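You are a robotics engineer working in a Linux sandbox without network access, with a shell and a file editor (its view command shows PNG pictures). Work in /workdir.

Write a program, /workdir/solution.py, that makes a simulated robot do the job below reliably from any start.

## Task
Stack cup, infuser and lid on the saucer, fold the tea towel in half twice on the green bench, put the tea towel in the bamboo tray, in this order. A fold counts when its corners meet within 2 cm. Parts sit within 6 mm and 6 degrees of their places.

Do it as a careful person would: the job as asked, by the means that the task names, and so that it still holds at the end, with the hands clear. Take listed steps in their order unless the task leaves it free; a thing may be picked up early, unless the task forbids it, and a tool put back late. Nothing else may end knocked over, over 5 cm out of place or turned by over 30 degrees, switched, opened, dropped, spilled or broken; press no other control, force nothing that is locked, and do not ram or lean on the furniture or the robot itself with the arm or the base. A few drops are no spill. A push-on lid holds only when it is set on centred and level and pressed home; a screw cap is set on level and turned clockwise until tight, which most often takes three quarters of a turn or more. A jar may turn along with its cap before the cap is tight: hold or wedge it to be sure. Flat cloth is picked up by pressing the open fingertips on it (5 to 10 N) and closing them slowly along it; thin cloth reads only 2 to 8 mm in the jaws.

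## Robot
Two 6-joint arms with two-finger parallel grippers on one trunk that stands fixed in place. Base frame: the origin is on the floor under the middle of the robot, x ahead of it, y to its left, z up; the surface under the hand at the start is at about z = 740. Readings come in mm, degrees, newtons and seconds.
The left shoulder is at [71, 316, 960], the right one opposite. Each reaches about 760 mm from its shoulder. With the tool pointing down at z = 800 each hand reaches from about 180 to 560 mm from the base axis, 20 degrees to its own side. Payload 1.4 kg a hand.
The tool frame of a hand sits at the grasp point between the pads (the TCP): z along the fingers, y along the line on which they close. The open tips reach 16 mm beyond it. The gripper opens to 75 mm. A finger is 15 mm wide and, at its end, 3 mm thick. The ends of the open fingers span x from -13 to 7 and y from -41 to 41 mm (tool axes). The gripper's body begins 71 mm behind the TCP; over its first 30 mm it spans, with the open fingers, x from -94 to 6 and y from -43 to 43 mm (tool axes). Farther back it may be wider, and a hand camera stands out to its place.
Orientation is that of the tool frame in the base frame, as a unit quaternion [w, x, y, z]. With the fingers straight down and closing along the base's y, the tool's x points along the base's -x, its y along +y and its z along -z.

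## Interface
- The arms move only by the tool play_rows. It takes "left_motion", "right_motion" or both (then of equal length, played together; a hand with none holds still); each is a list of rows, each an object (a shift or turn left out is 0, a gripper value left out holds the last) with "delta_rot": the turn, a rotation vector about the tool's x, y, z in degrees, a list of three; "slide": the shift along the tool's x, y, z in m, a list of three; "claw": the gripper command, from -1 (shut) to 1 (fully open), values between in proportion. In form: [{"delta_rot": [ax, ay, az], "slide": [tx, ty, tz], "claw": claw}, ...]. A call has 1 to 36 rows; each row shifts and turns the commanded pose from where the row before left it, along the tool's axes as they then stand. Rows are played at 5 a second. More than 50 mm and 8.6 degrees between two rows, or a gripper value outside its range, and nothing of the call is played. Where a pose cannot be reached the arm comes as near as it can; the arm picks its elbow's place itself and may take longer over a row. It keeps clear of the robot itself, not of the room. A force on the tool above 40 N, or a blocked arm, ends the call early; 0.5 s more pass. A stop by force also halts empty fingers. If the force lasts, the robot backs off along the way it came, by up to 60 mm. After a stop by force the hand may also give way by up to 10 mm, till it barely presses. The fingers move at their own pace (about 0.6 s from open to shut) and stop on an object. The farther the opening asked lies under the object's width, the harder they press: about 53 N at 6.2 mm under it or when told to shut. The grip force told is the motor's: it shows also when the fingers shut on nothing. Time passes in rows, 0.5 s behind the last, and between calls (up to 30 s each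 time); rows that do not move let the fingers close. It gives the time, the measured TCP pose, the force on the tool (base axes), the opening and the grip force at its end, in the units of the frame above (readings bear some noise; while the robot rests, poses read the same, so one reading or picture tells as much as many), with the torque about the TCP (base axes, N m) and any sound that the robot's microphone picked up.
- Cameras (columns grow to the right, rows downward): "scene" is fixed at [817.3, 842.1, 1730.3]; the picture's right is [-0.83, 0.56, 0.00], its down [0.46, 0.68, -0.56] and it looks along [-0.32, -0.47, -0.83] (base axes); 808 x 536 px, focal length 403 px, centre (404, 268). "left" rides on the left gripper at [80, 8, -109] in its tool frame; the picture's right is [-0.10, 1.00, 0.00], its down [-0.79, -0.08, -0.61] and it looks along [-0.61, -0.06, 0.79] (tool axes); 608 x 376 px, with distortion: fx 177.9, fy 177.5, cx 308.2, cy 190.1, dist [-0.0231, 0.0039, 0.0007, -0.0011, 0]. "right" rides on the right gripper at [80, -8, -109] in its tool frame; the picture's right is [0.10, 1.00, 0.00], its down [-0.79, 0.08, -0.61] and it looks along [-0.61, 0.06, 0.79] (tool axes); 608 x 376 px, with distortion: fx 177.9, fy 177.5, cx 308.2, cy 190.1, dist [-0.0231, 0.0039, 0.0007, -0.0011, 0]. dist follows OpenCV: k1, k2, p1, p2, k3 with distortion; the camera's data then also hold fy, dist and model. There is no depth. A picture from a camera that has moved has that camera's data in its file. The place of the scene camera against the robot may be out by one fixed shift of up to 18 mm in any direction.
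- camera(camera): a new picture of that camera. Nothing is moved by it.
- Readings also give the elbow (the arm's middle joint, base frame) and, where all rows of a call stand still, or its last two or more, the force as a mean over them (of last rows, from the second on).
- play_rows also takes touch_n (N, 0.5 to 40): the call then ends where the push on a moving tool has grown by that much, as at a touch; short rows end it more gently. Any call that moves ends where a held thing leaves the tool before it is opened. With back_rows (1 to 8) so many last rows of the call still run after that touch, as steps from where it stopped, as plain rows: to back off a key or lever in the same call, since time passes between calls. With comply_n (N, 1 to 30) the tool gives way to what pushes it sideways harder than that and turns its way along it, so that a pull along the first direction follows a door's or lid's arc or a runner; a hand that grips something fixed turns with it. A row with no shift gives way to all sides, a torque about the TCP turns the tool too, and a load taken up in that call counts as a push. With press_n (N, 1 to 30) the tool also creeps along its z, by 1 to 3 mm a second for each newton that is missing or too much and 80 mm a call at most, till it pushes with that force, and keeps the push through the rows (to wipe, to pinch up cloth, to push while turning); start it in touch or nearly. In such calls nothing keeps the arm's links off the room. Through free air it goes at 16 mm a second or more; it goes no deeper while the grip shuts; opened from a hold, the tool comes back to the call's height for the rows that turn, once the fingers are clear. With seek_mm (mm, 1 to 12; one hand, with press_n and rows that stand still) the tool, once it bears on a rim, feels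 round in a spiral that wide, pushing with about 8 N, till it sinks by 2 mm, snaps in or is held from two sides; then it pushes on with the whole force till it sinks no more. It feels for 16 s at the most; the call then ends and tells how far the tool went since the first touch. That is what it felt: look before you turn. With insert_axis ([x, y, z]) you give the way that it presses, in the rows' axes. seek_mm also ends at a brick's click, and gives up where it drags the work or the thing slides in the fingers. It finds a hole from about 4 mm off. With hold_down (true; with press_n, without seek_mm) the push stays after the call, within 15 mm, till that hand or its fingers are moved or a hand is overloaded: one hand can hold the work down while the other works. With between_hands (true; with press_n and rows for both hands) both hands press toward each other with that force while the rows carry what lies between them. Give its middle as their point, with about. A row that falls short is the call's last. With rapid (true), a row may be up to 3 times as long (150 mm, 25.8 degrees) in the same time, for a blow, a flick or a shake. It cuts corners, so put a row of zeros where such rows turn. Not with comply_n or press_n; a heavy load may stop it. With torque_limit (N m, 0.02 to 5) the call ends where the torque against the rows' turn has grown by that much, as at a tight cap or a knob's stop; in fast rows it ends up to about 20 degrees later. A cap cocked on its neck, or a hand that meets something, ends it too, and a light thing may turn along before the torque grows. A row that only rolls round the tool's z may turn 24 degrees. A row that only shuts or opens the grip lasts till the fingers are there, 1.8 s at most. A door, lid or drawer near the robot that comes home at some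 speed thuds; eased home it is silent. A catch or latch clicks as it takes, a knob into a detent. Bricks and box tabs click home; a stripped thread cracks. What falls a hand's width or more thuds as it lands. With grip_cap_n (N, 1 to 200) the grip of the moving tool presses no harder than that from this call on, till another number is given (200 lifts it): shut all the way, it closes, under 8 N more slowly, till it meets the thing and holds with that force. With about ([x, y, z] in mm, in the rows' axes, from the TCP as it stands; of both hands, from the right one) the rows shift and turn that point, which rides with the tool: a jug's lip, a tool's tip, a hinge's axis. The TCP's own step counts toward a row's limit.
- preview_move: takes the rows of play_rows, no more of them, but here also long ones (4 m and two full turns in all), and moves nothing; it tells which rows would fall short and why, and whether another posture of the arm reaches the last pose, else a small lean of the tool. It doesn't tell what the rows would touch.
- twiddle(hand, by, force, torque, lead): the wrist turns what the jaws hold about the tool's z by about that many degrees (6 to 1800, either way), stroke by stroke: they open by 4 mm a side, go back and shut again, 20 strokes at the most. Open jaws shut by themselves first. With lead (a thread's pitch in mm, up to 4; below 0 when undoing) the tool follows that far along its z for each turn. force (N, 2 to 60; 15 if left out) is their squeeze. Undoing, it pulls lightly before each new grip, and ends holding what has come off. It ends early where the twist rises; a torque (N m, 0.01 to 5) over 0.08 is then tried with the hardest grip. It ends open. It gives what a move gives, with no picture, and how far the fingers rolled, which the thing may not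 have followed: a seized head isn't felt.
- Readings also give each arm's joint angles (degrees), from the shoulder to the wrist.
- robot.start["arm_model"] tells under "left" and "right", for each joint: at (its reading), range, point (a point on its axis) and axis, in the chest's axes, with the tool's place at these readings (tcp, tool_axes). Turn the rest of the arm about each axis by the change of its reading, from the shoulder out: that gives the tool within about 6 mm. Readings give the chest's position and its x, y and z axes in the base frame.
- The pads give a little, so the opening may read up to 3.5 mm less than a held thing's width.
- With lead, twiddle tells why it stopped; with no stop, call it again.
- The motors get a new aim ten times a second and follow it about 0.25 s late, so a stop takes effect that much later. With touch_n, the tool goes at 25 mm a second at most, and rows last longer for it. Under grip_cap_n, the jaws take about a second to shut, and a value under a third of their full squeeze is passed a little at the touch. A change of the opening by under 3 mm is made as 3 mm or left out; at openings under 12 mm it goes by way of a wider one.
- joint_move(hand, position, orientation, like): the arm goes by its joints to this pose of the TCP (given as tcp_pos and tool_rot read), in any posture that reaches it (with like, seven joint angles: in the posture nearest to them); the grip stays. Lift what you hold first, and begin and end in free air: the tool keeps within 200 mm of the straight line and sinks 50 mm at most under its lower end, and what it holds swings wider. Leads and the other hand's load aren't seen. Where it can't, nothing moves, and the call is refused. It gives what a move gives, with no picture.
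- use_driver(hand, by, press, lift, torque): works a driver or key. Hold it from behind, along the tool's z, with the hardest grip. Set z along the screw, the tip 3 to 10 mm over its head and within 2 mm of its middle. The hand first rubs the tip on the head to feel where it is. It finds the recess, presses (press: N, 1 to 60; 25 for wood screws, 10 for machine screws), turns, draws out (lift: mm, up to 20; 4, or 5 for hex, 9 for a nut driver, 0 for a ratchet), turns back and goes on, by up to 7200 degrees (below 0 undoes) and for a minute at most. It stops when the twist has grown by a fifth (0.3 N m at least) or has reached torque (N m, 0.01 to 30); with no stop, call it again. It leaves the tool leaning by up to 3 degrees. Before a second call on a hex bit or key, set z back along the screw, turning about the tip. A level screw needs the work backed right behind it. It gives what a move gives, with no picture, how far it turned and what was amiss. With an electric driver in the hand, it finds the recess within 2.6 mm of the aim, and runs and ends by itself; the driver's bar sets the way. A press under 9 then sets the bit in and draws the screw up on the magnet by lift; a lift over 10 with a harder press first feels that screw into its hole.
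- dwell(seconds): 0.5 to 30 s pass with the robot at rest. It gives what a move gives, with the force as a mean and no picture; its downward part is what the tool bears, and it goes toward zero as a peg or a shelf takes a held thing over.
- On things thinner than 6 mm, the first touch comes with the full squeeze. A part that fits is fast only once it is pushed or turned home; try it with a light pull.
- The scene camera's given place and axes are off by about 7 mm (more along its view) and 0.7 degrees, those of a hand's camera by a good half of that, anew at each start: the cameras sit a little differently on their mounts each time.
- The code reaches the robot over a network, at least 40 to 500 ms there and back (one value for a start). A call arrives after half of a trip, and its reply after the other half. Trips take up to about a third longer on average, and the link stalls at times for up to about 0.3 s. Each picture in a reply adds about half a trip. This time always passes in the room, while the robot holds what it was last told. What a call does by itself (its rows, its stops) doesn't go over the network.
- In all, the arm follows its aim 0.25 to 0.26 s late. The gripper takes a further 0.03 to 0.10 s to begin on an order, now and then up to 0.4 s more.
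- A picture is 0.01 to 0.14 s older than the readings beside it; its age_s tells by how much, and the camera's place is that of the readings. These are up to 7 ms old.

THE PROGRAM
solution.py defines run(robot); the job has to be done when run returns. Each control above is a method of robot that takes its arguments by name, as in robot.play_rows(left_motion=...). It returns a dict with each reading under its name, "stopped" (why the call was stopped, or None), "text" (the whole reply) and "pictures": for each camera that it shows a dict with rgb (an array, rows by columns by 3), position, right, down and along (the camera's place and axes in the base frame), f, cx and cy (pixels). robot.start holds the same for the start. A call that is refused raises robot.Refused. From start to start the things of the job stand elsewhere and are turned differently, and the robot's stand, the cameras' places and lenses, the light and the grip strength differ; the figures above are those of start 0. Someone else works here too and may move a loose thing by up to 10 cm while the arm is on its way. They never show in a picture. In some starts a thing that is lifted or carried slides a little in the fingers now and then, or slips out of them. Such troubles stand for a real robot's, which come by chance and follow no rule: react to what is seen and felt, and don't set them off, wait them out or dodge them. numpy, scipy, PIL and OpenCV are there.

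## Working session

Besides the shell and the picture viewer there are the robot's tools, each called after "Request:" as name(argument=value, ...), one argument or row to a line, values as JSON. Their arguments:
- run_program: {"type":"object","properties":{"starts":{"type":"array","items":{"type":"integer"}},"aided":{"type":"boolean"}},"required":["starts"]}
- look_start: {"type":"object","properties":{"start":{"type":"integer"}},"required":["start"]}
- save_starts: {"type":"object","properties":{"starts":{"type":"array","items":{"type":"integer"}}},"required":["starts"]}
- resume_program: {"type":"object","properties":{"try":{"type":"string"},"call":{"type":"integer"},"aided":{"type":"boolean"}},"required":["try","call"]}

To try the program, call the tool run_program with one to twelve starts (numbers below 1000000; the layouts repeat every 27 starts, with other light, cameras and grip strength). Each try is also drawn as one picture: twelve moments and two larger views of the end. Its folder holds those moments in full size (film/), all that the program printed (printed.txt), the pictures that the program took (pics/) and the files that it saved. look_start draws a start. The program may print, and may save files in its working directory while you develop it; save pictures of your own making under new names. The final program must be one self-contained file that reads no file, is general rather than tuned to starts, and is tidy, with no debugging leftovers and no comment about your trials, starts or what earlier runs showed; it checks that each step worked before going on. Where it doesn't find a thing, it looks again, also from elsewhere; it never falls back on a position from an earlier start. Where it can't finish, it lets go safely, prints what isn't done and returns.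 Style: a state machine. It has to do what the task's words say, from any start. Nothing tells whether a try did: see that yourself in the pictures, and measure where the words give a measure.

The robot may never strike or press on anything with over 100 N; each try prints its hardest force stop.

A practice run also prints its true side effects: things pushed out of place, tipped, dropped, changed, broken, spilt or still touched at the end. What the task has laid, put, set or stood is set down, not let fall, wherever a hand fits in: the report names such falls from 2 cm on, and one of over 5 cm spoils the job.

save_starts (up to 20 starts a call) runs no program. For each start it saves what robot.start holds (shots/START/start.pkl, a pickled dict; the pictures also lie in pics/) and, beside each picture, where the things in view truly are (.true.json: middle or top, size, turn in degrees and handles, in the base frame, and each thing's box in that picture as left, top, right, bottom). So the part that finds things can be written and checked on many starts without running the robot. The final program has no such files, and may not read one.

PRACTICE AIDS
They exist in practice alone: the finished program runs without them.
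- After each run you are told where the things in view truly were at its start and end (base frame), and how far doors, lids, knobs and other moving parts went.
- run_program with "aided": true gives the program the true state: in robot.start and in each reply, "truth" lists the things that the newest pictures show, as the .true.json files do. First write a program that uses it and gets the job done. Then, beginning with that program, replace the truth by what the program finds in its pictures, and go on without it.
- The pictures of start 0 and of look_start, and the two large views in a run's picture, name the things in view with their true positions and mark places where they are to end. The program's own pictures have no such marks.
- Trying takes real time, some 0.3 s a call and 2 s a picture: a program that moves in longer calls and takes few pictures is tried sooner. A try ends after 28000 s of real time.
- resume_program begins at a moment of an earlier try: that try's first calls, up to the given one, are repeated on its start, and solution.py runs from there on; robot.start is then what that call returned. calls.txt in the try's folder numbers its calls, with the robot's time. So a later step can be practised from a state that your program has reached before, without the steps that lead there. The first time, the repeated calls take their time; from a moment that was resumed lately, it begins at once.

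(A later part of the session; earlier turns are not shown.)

```bash
cd /workdir; cat src/g_towel.py
```

```text
# ---------------------------------------------------------------------------- folding

PINCH_OPENING, PINCH_PRESS = 48.0, 7.5
PINCH_INSET, SLACK = 35.0, 35.0
# The least that the jaws read: on a good pinch of the towel, by its folds, and on any cloth.
PINCHED, THINNEST = (0.8, 2.0, 1.5), 0.5
NEAREST_HEM, SPINE_Y = 294.0, 40.0
SWING_TIME = 2.5
LEDGE, TUCKED = 4.8, (-6.0, 7.0)
SECOND_SKEW, LEDGE_ROLL = 3.0, 0.4
SPINE_TILT, SPINE_INSET = 22, 1.5
LEDGE_TILT, LEDGE_INSET, LEDGE_PRESS = 28, 2.6, 11.0
RUN_UP, TURN_SPAN, TURN_OPENING, TURN_PRESS = 80.0, 83.0, 12.0, 4.0
BITE, BITE_HEIGHT, BITE_PRESS = 50.0, 4.0, 12.0

# Stations of a crease on its way down: how far before its end, how high, and the hands' lean.
# The first arc goes back a little once the lower layer has touched, which leaves that one flat.
FIRST_ARC = ((235, 258, 0), (203, 230, 0), (170, 218, 0), (220, 221, 0), (202, 193, 0),
             (140, 150, 0), (75, 95, 0), (42, 50, 0), (30, 24, 0))
SECOND_ARC = ((209, 167, 0), (185, 135, 4), (120, 99, 16), (75, 52, 32), (50, 26, 40),
              (20, 22, 40), (0, 6, 40))
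# Stations of the folded towel's crease: how far past the tray's side, and how high.
TOW_ARC = ((-70, 45), (-20, 60), (30, 60), (80, 50))

# How the first fold may be laid, the best first: turned, with a lean, farther out, farther right.
FIRST_WAYS = sorted(product(range(-15, -46, -6), (0, 12, 24), (0, 25, 50, 75), (0, 25, 50)),
                    key=lambda way: np.dot(way, (-1, 1.5, 0.3, 0.3)))
# How the folded towel may be turned, the best first: off the tray's middle, farther back from the
# tray, and with the left hand's yaw and tilt.
TURN_WAYS = sorted(product((0, 20, 40, 60), range(0, 241, 40), (50, 70, 90), (20, 5)),
                   key=lambda way: np.dot(way, (3, 0.5, 1, -1)))
# How a hand may depart from the axes wished for it, the least first.
LEANS = sorted(product(range(-60, 61, 4), range(-32, 33, 4)),
               key=lambda lean: np.abs(lean) @ (0.4, 1) + 1e-3 * np.dot(lean, lean))
SKEWS = sorted(product(range(0, 21, 2), range(-18, 19, 3)),
               key=lambda skew: np.abs(skew) @ (0.5, 1))


def on_tips(point, height, R):
    """The tool's pose with its fingertips so high over a place."""
    return Pose(at(point, height) - TIP * R[:, 2], R)


def tips(pose):
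    return pose.apply([0, 0, TIP])


def raised(poses, height):
    return {hand: pose.shifted(height * UP) for hand, pose in poses.items()}


def direct(poses):
    return {hand: [pose] for hand, pose in poses.items()}


def stretch(paths, stations):
    """Some stations of each hand's path."""
    return {hand: [path[k] for k in stations] for hand, path in paths.items()}


class Folder:
    """Folds the towel: both hands lift each fold by the ends of its crease and lay it down.

    The first fold leaves a narrow ledge of the lower layer uncovered, so that the second pinch
    gets hold of that layer too."""

    def __init__(self, body, stacker):
        self.body, self.stacker = body, stacker
        self.towel = self.tray = self.grasps = self.crease = None
        self.size = np.zeros(2)
        self.folds = 0
        self.confirmed = False

    @property
    def bench_edge(self):
        return self.body.calibration.bench.p[0] - BENCH_HALF[0]

    @property
    def near_hem(self):
        """How near the towel may lie: on the bench, and with room for a hand beside the trunk."""
        return max(self.bench_edge + 15, NEAREST_HEM)

    @property
    def lane(self):
        """From where to where the bench is free between the tray and the saucer."""
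        return self.tray.corners[:, 1].max(), self.stacker.where[SAUCER].p[1] - SAUCER.radius

    def blocks(self):
        if self.tray is None:
            return self.stacker.blocks()
        half = np.ptp(self.tray.corners, axis=0)[:2] / 2
        return self.stacker.blocks() + [Block(self.tray.middle, half, 0.0, BENCH_Z + TRAY_HEIGHT)]

    def look(self, *names):
        pictures = [self.body.look(name) for name in names or (*HANDS, "scene")]
        for part, pose in self.stacker.where.items():
            part.hide(pictures, pose)
        return pictures

    def find_towel(self, pictures):
        towel = Outline.find(pictures, self.body.calibration.bench, "cloth", 1.0, "blue")
        if towel is None:
            raise Trouble("the towel is not to be seen")
        self.towel = towel
        note("towel", towel)

    def find_tray(self, pictures):
        tray = Outline.find(pictures, self.body.calibration.bench, "wood", TRAY_HEIGHT)
        if tray is None:
            raise Trouble("the tray is not to be seen")
        self.tray = tray
        note("tray", tray)

    def survey(self, ahead=0.0):
        """Find the towel and the tray from above."""
        middle = 0.5 * self.body.calibration.bench.p[1] - 30
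        self.body.travel({hand: self.reaching(hand, [310 + ahead, middle + 220 * SIDE[hand]], 220,
                                              pointing_down(-10 * SIDE[hand]), towards(0))
                          for hand in HANDS}, self.blocks(), PINCH_OPENING)
        pictures, was = self.look(), self.towel
        self.find_tray(pictures)
        self.find_towel(pictures)
        self.confirmed = was is not None and norm(self.towel.corners - was.corners).max() < 8
        if not self.folds and self.towel.size.prod() > self.size.prod():
            self.size = self.towel.size

    def look_again(self):
        """Take new pictures, and make sure that the towel has stayed where it was."""
        pictures = self.look()
        if not (self.confirmed or self.towel.stays(pictures, 2.0)):
            raise Trouble("the towel is not where it was")
        if not self.tray.stays(pictures, TRAY_HEIGHT):
            raise Trouble("the tray is not where it was")
        self.towel = self.towel.fit(pictures, "cloth", 1.0, 5.0)
        note("towel", self.towel)
        return dict(zip(HANDS, pictures))

    def reaching(self, hand, point, height, R, axis):
        """The pose in reach that is nearest to the one wished.

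        It leans about the given axis rather than across it."""
        for about, across in LEANS:
            lean = turn(about * axis) @ turn(across * np.cross(axis, UP))
            pose = on_tips(point, height, lean @ R)
            if self.body.reaches(hand, pose, 24.0 if height < 30 else 12.0):
                return pose
        raise Trouble(f"a place is out of the {hand} hand's reach")

    def touches(self, hand, point, yaw, tilt, room=-3.0):
        """The poses in reach with both fingertips on a point; the nearest to the wish first."""
        for more, skew in SKEWS:
            pose = on_tips(point, 0, pointing_down(yaw + skew, tilt + more))
            if (self.body.reaches(hand, pose)
                    and room_for(hand, pose, PINCH_OPENING, self.stacker.blocks()) > room):
                yield pose

    def touching(self, hand, point, yaw, tilt):
        for pose in self.touches(hand, point, yaw, tilt):
            return pose
        raise Trouble(f"the towel is out of the {hand} hand's reach")

    def press(self, poses, force=PINCH_PRESS):
        """Set the open fingertips on the cloth. Returns the options that keep them pressed."""
        body = self.body
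        body.lead(direct(raised(poses, 16)))
        body.settle(raised(poses, 14))
        body.move(direct(raised(poses, 5)), speed=40)
        down = unit(sum(-UP @ pose.R for pose in poses.values()))
        pressing = {"press_n": force, "insert_axis": down.tolist()}
        body.play({hand: [{}] * 6 for hand in poses}, **pressing)
        note("pressed", *(body.pose(hand).p - pose.p for hand, pose in poses.items()))
        return pressing

    def shift_needed(self):
        """How the spread towel has to move for both hands to get at its middle line."""
        towel, (right, left) = self.towel, self.lane
        shift = self.near_hem - towel.point(-1, 0)[0]
        half = np.ptp(towel.corners[:, 1]) / 2 + 12
        goal = min(max(np.clip(towel.middle[1], -90, 50), right + half), left - half)
        aside = goal - towel.middle[1]
        needed = not -35 < shift < 7 or towel.middle[1] < -130 and aside > 20
        return needed * np.array([shift + 8 * np.sign(shift), aside, 0.0])

    def slide(self, shift):
        """Draw the towel over the bench, with the fingertips pressed on its leading side."""
        body, ahead = self.body, 0.8 * np.sign(shift[0])
        for tilt in range(0, 46, 3):
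            poses = {}
            for hand in HANDS:
                point = self.towel.point(ahead, 0.6 * SIDE[hand])
                poses[hand] = on_tips(point, 0, pointing_down(bearing(hand, point), tilt))
            if all(body.reaches(hand, pose.shifted(way), 20) for hand, pose in poses.items()
                   for way in (0 * UP, 50 * UP, shift, shift + 50 * UP)):
                break
        note("slide", shift, tilt)
        body.travel(raised(poses, 50), self.blocks(), PINCH_OPENING)
        self.look_again()
        pressing = self.press(poses)
        ways = {hand: shift + [0, 7 * SIDE[hand], 0] for hand in HANDS}
        body.move({hand: [body.pose(hand).shifted(share * ways[hand]) for share in (0.5, 1)]
                   for hand in HANDS}, speed=50, **pressing)
        body.step({hand: 50 * UP for hand in HANDS})

    def laying(self, way, end, yaw, arc, leans):
        """The hands' ways from their pinch: up till the towel hangs free, and down along an arc.

        None if they are out of reach, or too near to something."""
        middle, axis = sum(map(tips, self.grasps.values())) / 2, np.cross(UP, way)
        stations = [(middle, 60, 0, 0.2), (middle, arc[0][1] - 50, 0, 1)]
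        stations += [(end - before * way, height, lean, 1) for before, height, lean in arc]
        paths, blocks = {hand: [] for hand in HANDS}, self.blocks()
        for (place, height, lean, squared), (hand, grasp) in product(stations, self.grasps.items()):
            spin = rot_z(squared * (yaw - self.towel.yaw))
            offset = spin @ (tips(grasp) - middle)
            R = turn((lean + leans[hand] * (height > 60)) * axis) @ spin @ grasp.R
            try:
                pose = self.reaching(hand, place + offset + unit(offset), height, R, axis)
            except Trouble:
                return None
            if min(block.gaps(balls(hand, pose, 0.0)).min() for block in blocks) < 3:
                return None
            paths[hand].append(pose)
        return paths

    def first_ways(self):
        """Ways to lay the first fold so that its spine comes within the left hand's reach."""
        right, left = self.lane
        for yaw, lean, out, aside in FIRST_WAYS:
            way, (x, y, _) = towards(89 + yaw), (rectangle(self.size / 2) @ rot_z(yaw).T).max(0)
            end = np.array([max(NEAREST_HEM + self.size[0] / 2 + out, self.bench_edge + 10 + x),
                            min(max(SPINE_Y, right + 25 + y), left - 135) - aside, 0])
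            if (end[1] - y > right
                    and any(self.touches("left", end + 15 * way, yaw - 90, SPINE_TILT, 10.0))):
                note("way", yaw, lean, out, aside)
                yield way, end, yaw, FIRST_ARC, {"left": lean, "right": 0}

    def second_ways(self):
        """Ways to lay the second fold toward the robot."""
        y = max(sum(map(tips, self.grasps.values()))[1] / 2, self.lane[0] + 160)
        for aside, out in product((0, -40, 40), (45, 65, 25, 85, 105)):
            end = [self.near_hem + out, y + aside, 0]
            yield towards(180 + SECOND_SKEW), end, 0, SECOND_ARC, {"left": 0, "right": 0}

    def plan_laying(self, ways):
        """The first of these ways of laying down that the arms get through, and its paths."""
        for way, *how in ways:
            paths = self.laying(way, *how)
            if paths and self.body.can(paths):
                note("easing", heading(way), how[0], how[3], *([np.degrees(np.arcsin(-p.R[:, 2] @ way)) for p in paths[h]] for h in HANDS))
                return way, paths
        raise Trouble("the arms would be in each other's way")

    def holds(self, hands, thickness=THINNEST):
        return min(map(self.body.opening, hands)) >= thickness

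    def check_pinch(self, poses, pressing, way, surplus):
        """Make sure that the shut fingers have drawn in both sides of every layer, and that the
        side toward way is longer by the surplus."""
        body, towel = self.body, self.towel
        sides = np.sign((towel.corners - towel.middle) @ way)
        expected = Outline(towel.corners - 17 * sides[:, None] * way)
        seen = expected.fit(self.look(), "cloth", 1.0, 12.0)
        drawn = sides @ (towel.corners - seen.corners) @ way / 2
        off = [2 * (seen.middle - tips(body.pose(hand))) @ way - surplus for hand in HANDS]
        note("PINCHED", [body.opening(hand) for hand in HANDS], off, drawn, seen)
        if not self.holds(HANDS, PINCHED[self.folds]) or drawn < 16 or max(map(abs, off)) > 40:
            body.grip(HANDS, PINCH_OPENING, 10.0, **pressing)
            raise Trouble("the pinch did not take the towel well")
        self.towel = seen
        self.grasps = {hand: on_tips(tips(body.pose(hand)), 0, poses[hand].R) for hand in HANDS}

    def pinch_first(self):
        """Pinch up a crease a little to the right of the middle, with one hand behind the other."""
        body, share = self.body, 1 - 2 * PINCH_INSET / self.size[0]
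        places = {"left": (-share, -SLACK / self.size[1]), "right": (share, -SLACK / self.size[1])}
        poses = {hand: self.touching(hand, self.towel.point(*places[hand]), self.towel.yaw, tilt)
                 for hand, tilt in zip(HANDS, (25, 32))}
        beside = {hand: tips(pose) + [0, 45 * SIDE[hand], 0] for hand, pose in poses.items()}
        body.travel({hand: self.reaching(hand, beside[hand], 85, pose.R, towards(0))
                     for hand, pose in poses.items()}, self.blocks(), PINCH_OPENING)
        for hand, picture in self.look_again().items():
            seen = self.towel.fit([picture], "cloth", 1.0, 4.0)
            poses[hand] = on_tips(seen.point(*places[hand]), 0, poses[hand].R)
        pressing = self.press(poses)
        body.grip(HANDS, 0, 10.0, **pressing)
        self.check_pinch(poses, pressing, self.towel.side(0, -1)[1], SLACK)

    def ledge(self, picture, origin, inward):
        """How far the lower layer stands out from under the top one; None if that can't be seen."""
        self.tray.hide(picture, TRAY_HEIGHT)
        edge = cross_section(picture, origin, inward)[0]
        check = None if edge is None else cross_section(picture, origin + edge * inward, inward)[1]
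        return None if check is None else (check - FIRST_CHECK + 10) % CHECK_PERIOD - 10

    def side_seen(self, picture, origin, inward):
        """How far inward of a point near it the towel's side lies."""
        self.tray.hide(picture, TRAY_HEIGHT)
        edge = cross_section(picture, origin, inward)[0]
        if edge is None:
            raise Trouble("the towel's side is not in view")
        return edge

    def lift(self, paths):
        """Lift the pinched towel, and make sure that both hands still hold it."""
        self.body.lead(paths, speed=120)
        note("hang", [self.body.opening(hand) for hand in HANDS])
        if not self.holds(HANDS):
            raise Trouble("the towel has slipped from a hand")

    def release(self, way):
        body = self.body
        body.grip(HANDS, 26)
        body.step({hand: 6 * way + 25 * UP for hand in HANDS})
        self.grasps, self.crease = None, way
        self.folds += 1
        body.withdraw()

    def put_down(self):
        """Lower the hands that hold the towel, and let go of it."""
        body, hands, self.grasps = self.body, list(self.grasps), None
        body.move({hand: [on_tips(tips(body.pose(hand)), TRAY_HEIGHT + 5, body.pose(hand).R)]
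                   for hand in hands}, speed=80)
        body.grip(hands, PINCH_OPENING)

    def ledges(self, way):
        """The ledge behind each hand that holds the first crease, where it can be seen."""
        found = {}
        for hand, picture in zip(HANDS, self.look(*HANDS)):
            origin = at(tips(self.body.pose(hand)), 0) - (self.size[1] - SLACK - 30) / 2 * way
            ledge = self.ledge(picture, origin + 8 * SIDE[hand] * np.cross(way, UP), way)
            if ledge is not None:
                found[hand] = ledge
        note("ledge", *map(found.get, HANDS), *(tips(self.body.pose(hand)) for hand in HANDS))
        return found

    def lower(self, paths):
        """Lay the hanging towel down, slowly and from rest as each of its layers comes to touch."""
        for k in range(3, len(FIRST_ARC) + 2):
            if k in (3, 6):
                self.body.rest(SWING_TIME)
            self.body.lead(stretch(paths, [k]), speed=40 if k < 7 else 100)
            note("station", *(tips(self.body.pose(hand)) for hand in HANDS))

    def lay_first(self):
        """Lay the towel down folded, and draw its top layer on until the ledge shows under it.

        If the top layer's side has come down tucked under, lift the towel and lay it anew."""
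        way, paths = self.plan_laying(self.first_ways())
        self.lift(stretch(paths, (0, 1, 2)))
        for lifts_left in (2, 1, 0):
            self.lower(paths)
            ledges = self.ledges(way)
            if not lifts_left or all(TUCKED[0] < ledge < TUCKED[1] for ledge in ledges.values()):
                break
            note("!TUCKED")
            self.lift(stretch(paths, (10, 9, 8, 7, 6, 2)))
        goals = {hand: path[-1] for hand, path in paths.items()}
        for _ in range(13):
            widths = list(ledges.values())
            if not widths or np.mean(widths) > LEDGE and min(widths) > LEDGE - 2:
                break
            for hand in HANDS:
                if ledges.get(hand, 0.0) < LEDGE:
                    goals[hand] = goals[hand].shifted(3 * way)
            self.body.settle(goals, 0.7, 2)
            ledges = self.ledges(way)
        self.release(way)

    def pinch_second(self):
        """Pinch up the middle of the half towel: on its spine, and on its open side's ledge."""
        body, towel = self.body, self.towel
        poses = {"left": self.touching("left", towel.point(0, 1), towel.yaw - 90, SPINE_TILT),
                 "right": self.touching("right", towel.point(0, -1), towel.yaw + 90, LEDGE_TILT)}
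        body.travel(raised(poses, 50), self.blocks(), PINCH_OPENING)
        insets = {"left": SPINE_INSET, "right": 0.0}
        for hand, picture in self.look_again().items():
            origin, inward = self.towel.fit([picture], "cloth", 1.0, 4.0).side(0, SIDE[hand])
            edge = self.side_seen(picture, origin, inward)
            note("side", hand, edge, origin)
            R = turn(-LEDGE_ROLL * (hand == "right") * inward) @ poses[hand].R
            poses[hand] = Pose(origin + (edge + insets[hand]) * inward - R @ FINGERTIP[0], R)
        pressing = self.press_ledge(poses, inward, LEDGE_INSET)
        body.grip(HANDS, 0, 10.0, **pressing)
        for deeper in (1.0, 2.0):
            if not self.holds(["right"], PINCHED[1]):
                note("!EMPTY", body.opening("left"))
                body.step({"right": 14 * UP})
                body.grip(["right"], PINCH_OPENING, 24.0)
                again = self.press_ledge({"right": poses["right"]}, inward, LEDGE_INSET + deeper)
                body.grip(["right"], 0, 10.0, **again)
        self.check_pinch(poses, pressing, -self.towel.ahead, 0.0)

    def press_ledge(self, poses, inward, inset):
        """Press the hands on the towel, with the lowest corners of the right one's fingertips so
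        far inward of its side. Returns the options that keep them pressed."""
        body = self.body
        for tolerance in np.linspace(0.8, 1.4, 7):
            pressing = self.press(poses, LEDGE_PRESS)
            picture, corner = self.look("right")[0], body.pose("right").apply(FINGERTIP[0])
            picture.pose = picture.pose.shifted((BENCH_Z + 1 - corner[2]) * UP)
            off = self.side_seen(picture, at(corner, 0), inward) + inset
            note("corner", off, corner, *(np.array(body.state[h + "_moment"]) @ inward for h in HANDS), *(body.state[h + "_wrist_force"][2] for h in HANDS))
            if abs(off) < tolerance:
                break
            poses["right"] = poses["right"].shifted(0.8 * off * inward)
        return pressing

    def lay_second(self):
        """Lay the half towel down folded, and draw its layers taut."""
        way, paths = self.plan_laying(self.second_ways())
        self.lift(stretch(paths, (0, 1, 2)))
        self.body.lead(stretch(paths, (3, 4, 5, 6)), speed=100)
        self.body.lead(stretch(paths, (7, 8)), speed=70)
        self.release(way)

    def lies_neatly(self):
        """Whether the towel's sides are about as long as its folds should make them."""
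        size = self.size / ((1, 1), (1, 2), (2, 2))[self.folds]
        if self.folds == 2 and self.towel.size[0] > self.towel.size[1]:
            size = size[::-1]
        return abs(np.r_[self.towel.depths - size[0], self.towel.widths - size[1]]).max() < 55

    def bite_pose(self, inner, out, R, opening):
        """The tool's pose with one fingertip on top of the towel and the other beside it."""
        lean = turn(min(20, heading([opening + 3, BITE_HEIGHT])) * np.cross(UP, out))
        return on_tips(inner, BITE_HEIGHT, lean @ R).shifted(opening / 2 * lean @ out)

    def turning(self, goal, about, yaw, tilt):
        """The fingertips' ways as they turn the folded towel and bring its middle to a goal.

        None if they are out of reach, or too near to something."""
        start, out = self.towel.middle, heading(self.towel.facing(self.crease)[1])
        paths = {hand: [] for hand in HANDS}
        for share, hand in product(np.linspace(0, 1, 9), HANDS):
            facing = out + share * about
            aside = (TURN_SPAN + 2 * share) * towards(facing - 90 * SIDE[hand])
            point = start + share * (goal - start) + aside
            R = pointing_down(facing + yaw, tilt) if hand == "left" else pointing_down(facing + 180)
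            try:
                axis = towards(bearing(hand, point) + 90)
                pose = self.reaching(hand, point, BITE_HEIGHT, R, axis)
            except Trouble:
                return None
            room = room_for(hand, pose, TURN_OPENING, self.stacker.blocks())
            if pose.R[2, 2] > -0.87 or room < 10:
                return None
            paths[hand].append(pose)
        return paths

    def plan_turning(self):
        """The first way of turning the crease toward the tray that the arms get through."""
        wall, inward = self.tray.side(0, 1)
        about = wrap(heading(inward) - heading(self.towel.facing(self.crease)[1]))
        nearer = np.sign((self.towel.middle - wall) @ self.tray.ahead) * self.tray.ahead
        for off, back, yaw, tilt in TURN_WAYS:
            goal = wall - (self.size[0] / 4 + RUN_UP + back) * inward + off * nearer
            paths = self.turning(goal, about, yaw, tilt)
            if paths and self.body.can({hand: [path[0].shifted(50 * UP)] + path
                                        for hand, path in paths.items()}):
                note("turn", about, off, back, yaw, tilt, goal)
                return paths
        raise Trouble("the towel can't be turned where it lies")

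    def line_up(self):
        """Turn the folded towel under both hands' fingertips, until its crease faces the tray."""
        body, paths = self.body, self.plan_turning()
        starts = {hand: path[0] for hand, path in paths.items()}
        body.travel(raised(starts, 50), self.blocks(), TURN_OPENING)
        self.look_again()
        pressing = self.press(starts, TURN_PRESS)
        self.crease = unit(self.crease + self.tray.side(0, 1)[1])
        body.move({hand: [pose.shifted((body.pose(hand).p - path[0].p) * UP) for pose in path[1:]]
                   for hand, path in paths.items()}, speed=50, spin=25, **pressing)
        body.withdraw()

    def lined_up(self):
        """Whether the towel's crease lies before the tray's side."""
        (wall, inward), (edge, out) = self.tray.side(0, 1), self.towel.facing(self.crease)
        note("lined", (wall - edge) @ inward, (wall - edge) @ self.tray.ahead, heading(out))
        return abs(wrap(heading(out) - heading(inward))) < 25 and (wall - edge) @ inward > 25

    def bite(self):
        """Take the middle of the crease, where all layers are wrapped in one.

        One fingertip pins the layers, and the other sweeps the crease up against it."""
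        body, hand = self.body, "right"
        edge, out = self.towel.facing(self.crease)
        inner, R = edge - BITE * out, self.touching(hand, edge, heading(out) + 90, 0).R
        body.travel({hand: self.bite_pose(inner, out, R, BITE + 16).shifted(70 * UP)},
                    self.blocks(), BITE + 16)
        picture = self.look_again()[hand]
        inner = self.towel.fit([picture], "cloth", 5.0, 4.0).facing(out)[0] - BITE * out
        note("bite at", inner, out)
        start = self.bite_pose(inner, out, R, BITE + 16).shifted(2 * UP)
        pressing = self.press({hand: start}, BITE_PRESS)
        for _ in range(5):
            widths = np.linspace(body.opening(hand), 0, 1 + max(2, int(body.opening(hand) / 4)))
            poses = [self.bite_pose(inner, out, R, max(width, 6)) for width in widths]
            rows = list(map(row, poses, poses[1:], widths[1:])) + [{}] * 2
            if not body.play({hand: rows}, **pressing):
                break
        note("!BITTEN", body.opening(hand))
        if not self.holds([hand], PINCHED[2]):
            body.grip([hand], BITE, 10.0)
            raise Trouble("the fingers did not take the towel's crease")
        self.grasps, self.crease = {hand: on_tips(inner, 0, R)}, out

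    def put_in_tray(self):
        """Draw the towel by its crease over the tray's side, and lay it down within."""
        body, hand = self.body, "right"
        start, (wall, way) = tips(self.grasps[hand]), self.tray.side(0, 1)
        R = rot_z(heading(way) - heading(self.crease)) @ self.grasps[hand].R
        end = self.tray.middle + (self.size[0] / 4 + 14 - BITE) * way
        stations = [(wall + past * way, height) for past, height in TOW_ARC]
        stations = [(start + 4 * way, 16), *stations, (end - 25 * way, 32), (end, 12)]
        path = [self.reaching(hand, *station, R, np.cross(UP, way)) for station in stations]
        for leg in (path[:3], path[3:]):
            body.lead({hand: leg}, speed=80)
            note("towed", body.opening(hand))
            if not self.holds([hand]):
                raise Trouble("the towel has slipped from the hand")
        body.grip([hand], 36, 12.0)
        self.grasps = None
        body.step({hand: -50 * body.pose(hand).R[:, 2]}, 120)
        body.step({hand: 70 * UP})
        note("!END")

    def room_in_tray(self):
        """How far the folded towel keeps within the tray's sides; below zero where it is out."""
        off = (self.towel.middle - self.tray.middle) @ rot_z(self.tray.yaw)
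        return min(self.tray.size / 2 - abs(off[:2]) - self.size[::-1] / 4)
```

```bash
cd /workdir; cat src/a_geometry.py; ls; ls dev
```

```text
"""Stack a tea set on its saucer, fold a tea towel twice and lay it in the tray.

All lengths are in mm and all angles in degrees. The arms' readings are off by some degrees,
so every picture also refines a model of those errors against the edges of the bench, and all
planning is done in the corrected frame.
"""
from collections import Counter, namedtuple
from itertools import product

import cv2
import numpy as np
from scipy.ndimage import gaussian_filter1d, uniform_filter1d
from scipy.spatial.transform import Rotation

HANDS = ("left", "right")
UP = np.array([0.0, 0.0, 1.0])
BENCH_Z = 740.0
BENCH_HALF = np.array([350.0, 600.0])


# ---------------------------------------------------------------------------- geometry

def rot_x(angle):
    c, s = np.cos(np.radians(angle)), np.sin(np.radians(angle))
    return np.array([[1, 0, 0], [0, c, -s], [0, s, c]])


def rot_y(angle):
    c, s = np.cos(np.radians(angle)), np.sin(np.radians(angle))
    return np.array([[c, 0, s], [0, 1, 0], [-s, 0, c]])


def rot_z(angle):
    c, s = np.cos(np.radians(angle)), np.sin(np.radians(angle))
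    return np.array([[c, -s, 0], [s, c, 0], [0, 0, 1]])


def turn(vector):
    """Rotation matrix of a rotation vector."""
    return cv2.Rodrigues(np.radians(np.asarray(vector, float)))[0]


def turn_of(matrix):
    """Rotation vector of a rotation matrix."""
    return Rotation.from_matrix(matrix).as_rotvec(degrees=True)


def norm(vector):
    return np.linalg.norm(vector, axis=-1)


def unit(vector):
    vector = np.asarray(vector, float)
    return vector / (norm(vector)[..., None] + 1e-12)


def heading(vector):
    return np.degrees(np.arctan2(vector[1], vector[0]))


def towards(angle):
    return rot_z(angle)[:, 0]


def wrap(angle):
    return (angle + 180) % 360 - 180


def at(point, height):
    """The point that lies a given height over the bench at this place."""
    return np.array([point[0], point[1], BENCH_Z + height])


def pointing_down(yaw, tilt=0.0):
    """Tool axes with the fingers down, swung forward by tilt."""
    return rot_z(yaw) @ rot_y(180 - tilt)


class Pose(namedtuple("Pose", "p R")):
    def __matmul__(self, other):
        return Pose(self.p + self.R @ other.p, self.R @ other.R)

    def inverse(self):
        return Pose(-self.R.T @ self.p, self.R.T)

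    def apply(self, points):
        return np.asarray(points, float) @ self.R.T + self.p

    def shifted(self, shift):
        return Pose(self.p + shift, self.R)

    def nudged(self, twist):
        return Pose(self.p + twist[:3], turn(twist[3:6]) @ self.R)

    def twist_to(self, other):
        return np.r_[other.p - self.p, turn_of(other.R @ self.R.T)]


def jacobian(function, x, step=1e-3):
    value = function(x)
    columns = [(function(x + step * e) - value) / step for e in np.eye(len(x))]
    return value, np.array(columns).T


def robust_fit(residuals, start, mean, prior, scale, rounds=4):
    """Minimise Cauchy-weighted residuals under a Gaussian prior (given as information).

    Returns the optimum and the information that the residuals add there."""
    x = np.array(start, float)
    r, J = jacobian(residuals, x)
    for _ in range(rounds):
        weight = 1 / (1 + (r / scale) ** 2) / max(1.0, scale)
        information = J.T @ (J * weight[:, None])
        x = x - np.linalg.solve(information + prior, J.T @ (weight * r) + prior @ (x - mean))
        r = residuals(x)
    return x, information


# ---------------------------------------------------------------------------- the arms

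SIDE = {"left": 1.0, "right": -1.0}
SHOULDER = {hand: np.array([60.0, 300.0 * side, 960.0]) for hand, side in SIDE.items()}
UPPER_ARM, FOREARM, WRIST = 264.0, np.array([-60.0, 0.0, 245.0]), 74.0
TOOL = np.array([44.0, 0.0, 166.3])
JOINT_LOW = np.array([-148.0, -88.0, 2.0, -88.0, 2.0, -118.0])
JOINT_HIGH = np.array([173.0, 118.0, 175.0, 88.0, 178.0, 118.0])
TIP = 16.0
FULL_OPENING = 75.0
CAMERA_MOUNT = {
    hand: Pose(np.array([80.0, 7.9 * side, -109.5]),
               rot_z(-90 + 5.6 * side) @ rot_x(37.76) @ rot_z(179.9))
    for hand, side in SIDE.items()}
FINGER_BALLS = np.array([[-2, 2, 8, 8], [-9, 4, -12, 15], [-18, 10, -36, 22], [-26, 12, -55, 26]])
HAND_BALLS = np.array([[88, 0, -119, 20], [52, 0, -119, 12], [18, 0, -119, 14], [-44, 0, -122, 36],
                       [-20, 18, -84, 30], [-20, -18, -84, 30], [-68, 18, -84, 30],
                       [-68, -18, -84, 30]])
TOOL_BALLS = 2 * len(FINGER_BALLS) + len(HAND_BALLS)


def forward(hand, q):
    """The tool's pose and a point and axis for each joint."""
    sign = -SIDE[hand]
    R = rot_z(sign * q[0])
    p = SHOULDER[hand]
    points, axes = [p], [sign * UP]
    for link, angle in (([20.0, 0, 0], q[1]), ([0, 0, UPPER_ARM], q[2]), (FOREARM, q[3])):
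        p, R = p + R @ link, R @ rot_y(angle)
        points.append(p)
        axes.append(R[:, 1])
    p = p + WRIST * R[:, 2]
    R = R @ rot_x(sign * (q[4] - 90))
    points += [p, p]
    axes += [sign * R[:, 0], sign * R[:, 2]]
    R = R @ rot_z(sign * q[5])
    return Pose(p + R @ TOOL, R), np.array(points), np.array(axes)


def inverse(hand, pose):
    """Joint angles for a tool pose, and by how far the pose lies beyond the arm's length."""
    sign = -SIDE[hand]
    wrist = pose.p - pose.R @ TOOL - SHOULDER[hand]
    azimuth = heading(wrist)
    A = rot_z(-azimuth) @ pose.R
    swing = np.degrees(np.arcsin(np.clip(-A[1, 2], -1, 1)))
    pitch = np.degrees(np.arctan2(A[0, 2], A[2, 2])) % 360
    roll = heading(((rot_y(pitch) @ rot_x(swing)).T @ A)[:, 0])
    out = norm(wrist[:2]) - 20 - WRIST * np.sin(np.radians(pitch))
    rise = wrist[2] - WRIST * np.cos(np.radians(pitch))
    fore, span = norm(FOREARM), np.hypot(out, rise)
    cosine = (span ** 2 - UPPER_ARM ** 2 - fore ** 2) / (2 * UPPER_ARM * fore)
    bend = np.arccos(np.clip(cosine, -1, 1))
    shoulder = np.degrees(np.arctan2(out, rise)
                          - np.arctan2(fore * np.sin(bend), UPPER_ARM + fore * np.cos(bend)))
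    elbow = np.degrees(bend + np.arctan2(-FOREARM[0], FOREARM[2]))
    q = [sign * azimuth, shoulder, elbow, pitch - shoulder - elbow, 90 + sign * swing, sign * roll]
    return np.array(q), span - UPPER_ARM - fore


def in_reach(hand, pose, spare=12.0):
    """Whether the arm can take this pose with some length, and a few degrees, to spare."""
    q, beyond = inverse(hand, pose)
    return beyond < -spare and (q > JOINT_LOW + 6).all() and (q < JOINT_HIGH - 6).all()


def bearing(hand, point):
    return heading(point[:2] - SHOULDER[hand][:2])


def balls(hand, pose, opening):
    """Balls (x, y, z, radius) that cover the fingers, the hand and the arm, in this order."""
    _, points, axes = forward(hand, inverse(hand, pose)[0])
    finger = FINGER_BALLS + [0, opening / 2, 0, 0]
    local = np.vstack([finger, finger * [1, -1, 1, 1], HAND_BALLS])
    steps = np.linspace(0, 1, 5)[:, None]
    arm = np.vstack([points[4] + 70 * SIDE[hand] * axes[4], points[4],
                     points[3] + steps * (points[2] - points[3]),
                     points[2] + steps * (points[1] - points[2])])
    radii = np.r_[local[:, 3], 38, 40, 45, 45, 50, 60, 60, 60, 45, 42, 42, 45]
    return np.c_[np.vstack([pose.apply(local[:, :3]), arm]), radii]


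def gravity_torques(hand, q):
    """What the links' weight asks of the four middle joints, in N m."""
    tool, points, axes = forward(hand, q)
    centres = np.array([*((points[1:4] + points[2:5]) / 2), points[4] + 54 * tool.R[:, 2]])
    weights = 9.81e-3 * np.array([1.24, 0.85, 0.46, 1.1])
    arms = np.array([weights[j:] @ (centres[j:] - points[j + 1]) for j in range(4)])
    return arms[:, 0] * axes[1:5, 1] - arms[:, 1] * axes[1:5, 0]
dev
pics
runs
shots
solution.py
src
start0
__pycache__
bak
build.py
cloth.py
cloth_only.py
core.py
ev.py
fit2.py
fit3.py
fitk.py
full.py
g_towel_old.txt
gt.py
gt3.py
hooks.py
lib0.py
plan3.py
queue.txt
rec.py
shape.py
tutil.py
variants.txt
x1.py
x10.py
x11.py
x12.py
x2.py
x3_endover.py
x4.py
x5.py
x6.py
x7.py
x8.py
x9.py
xp.py
xq.py
xr.py
```

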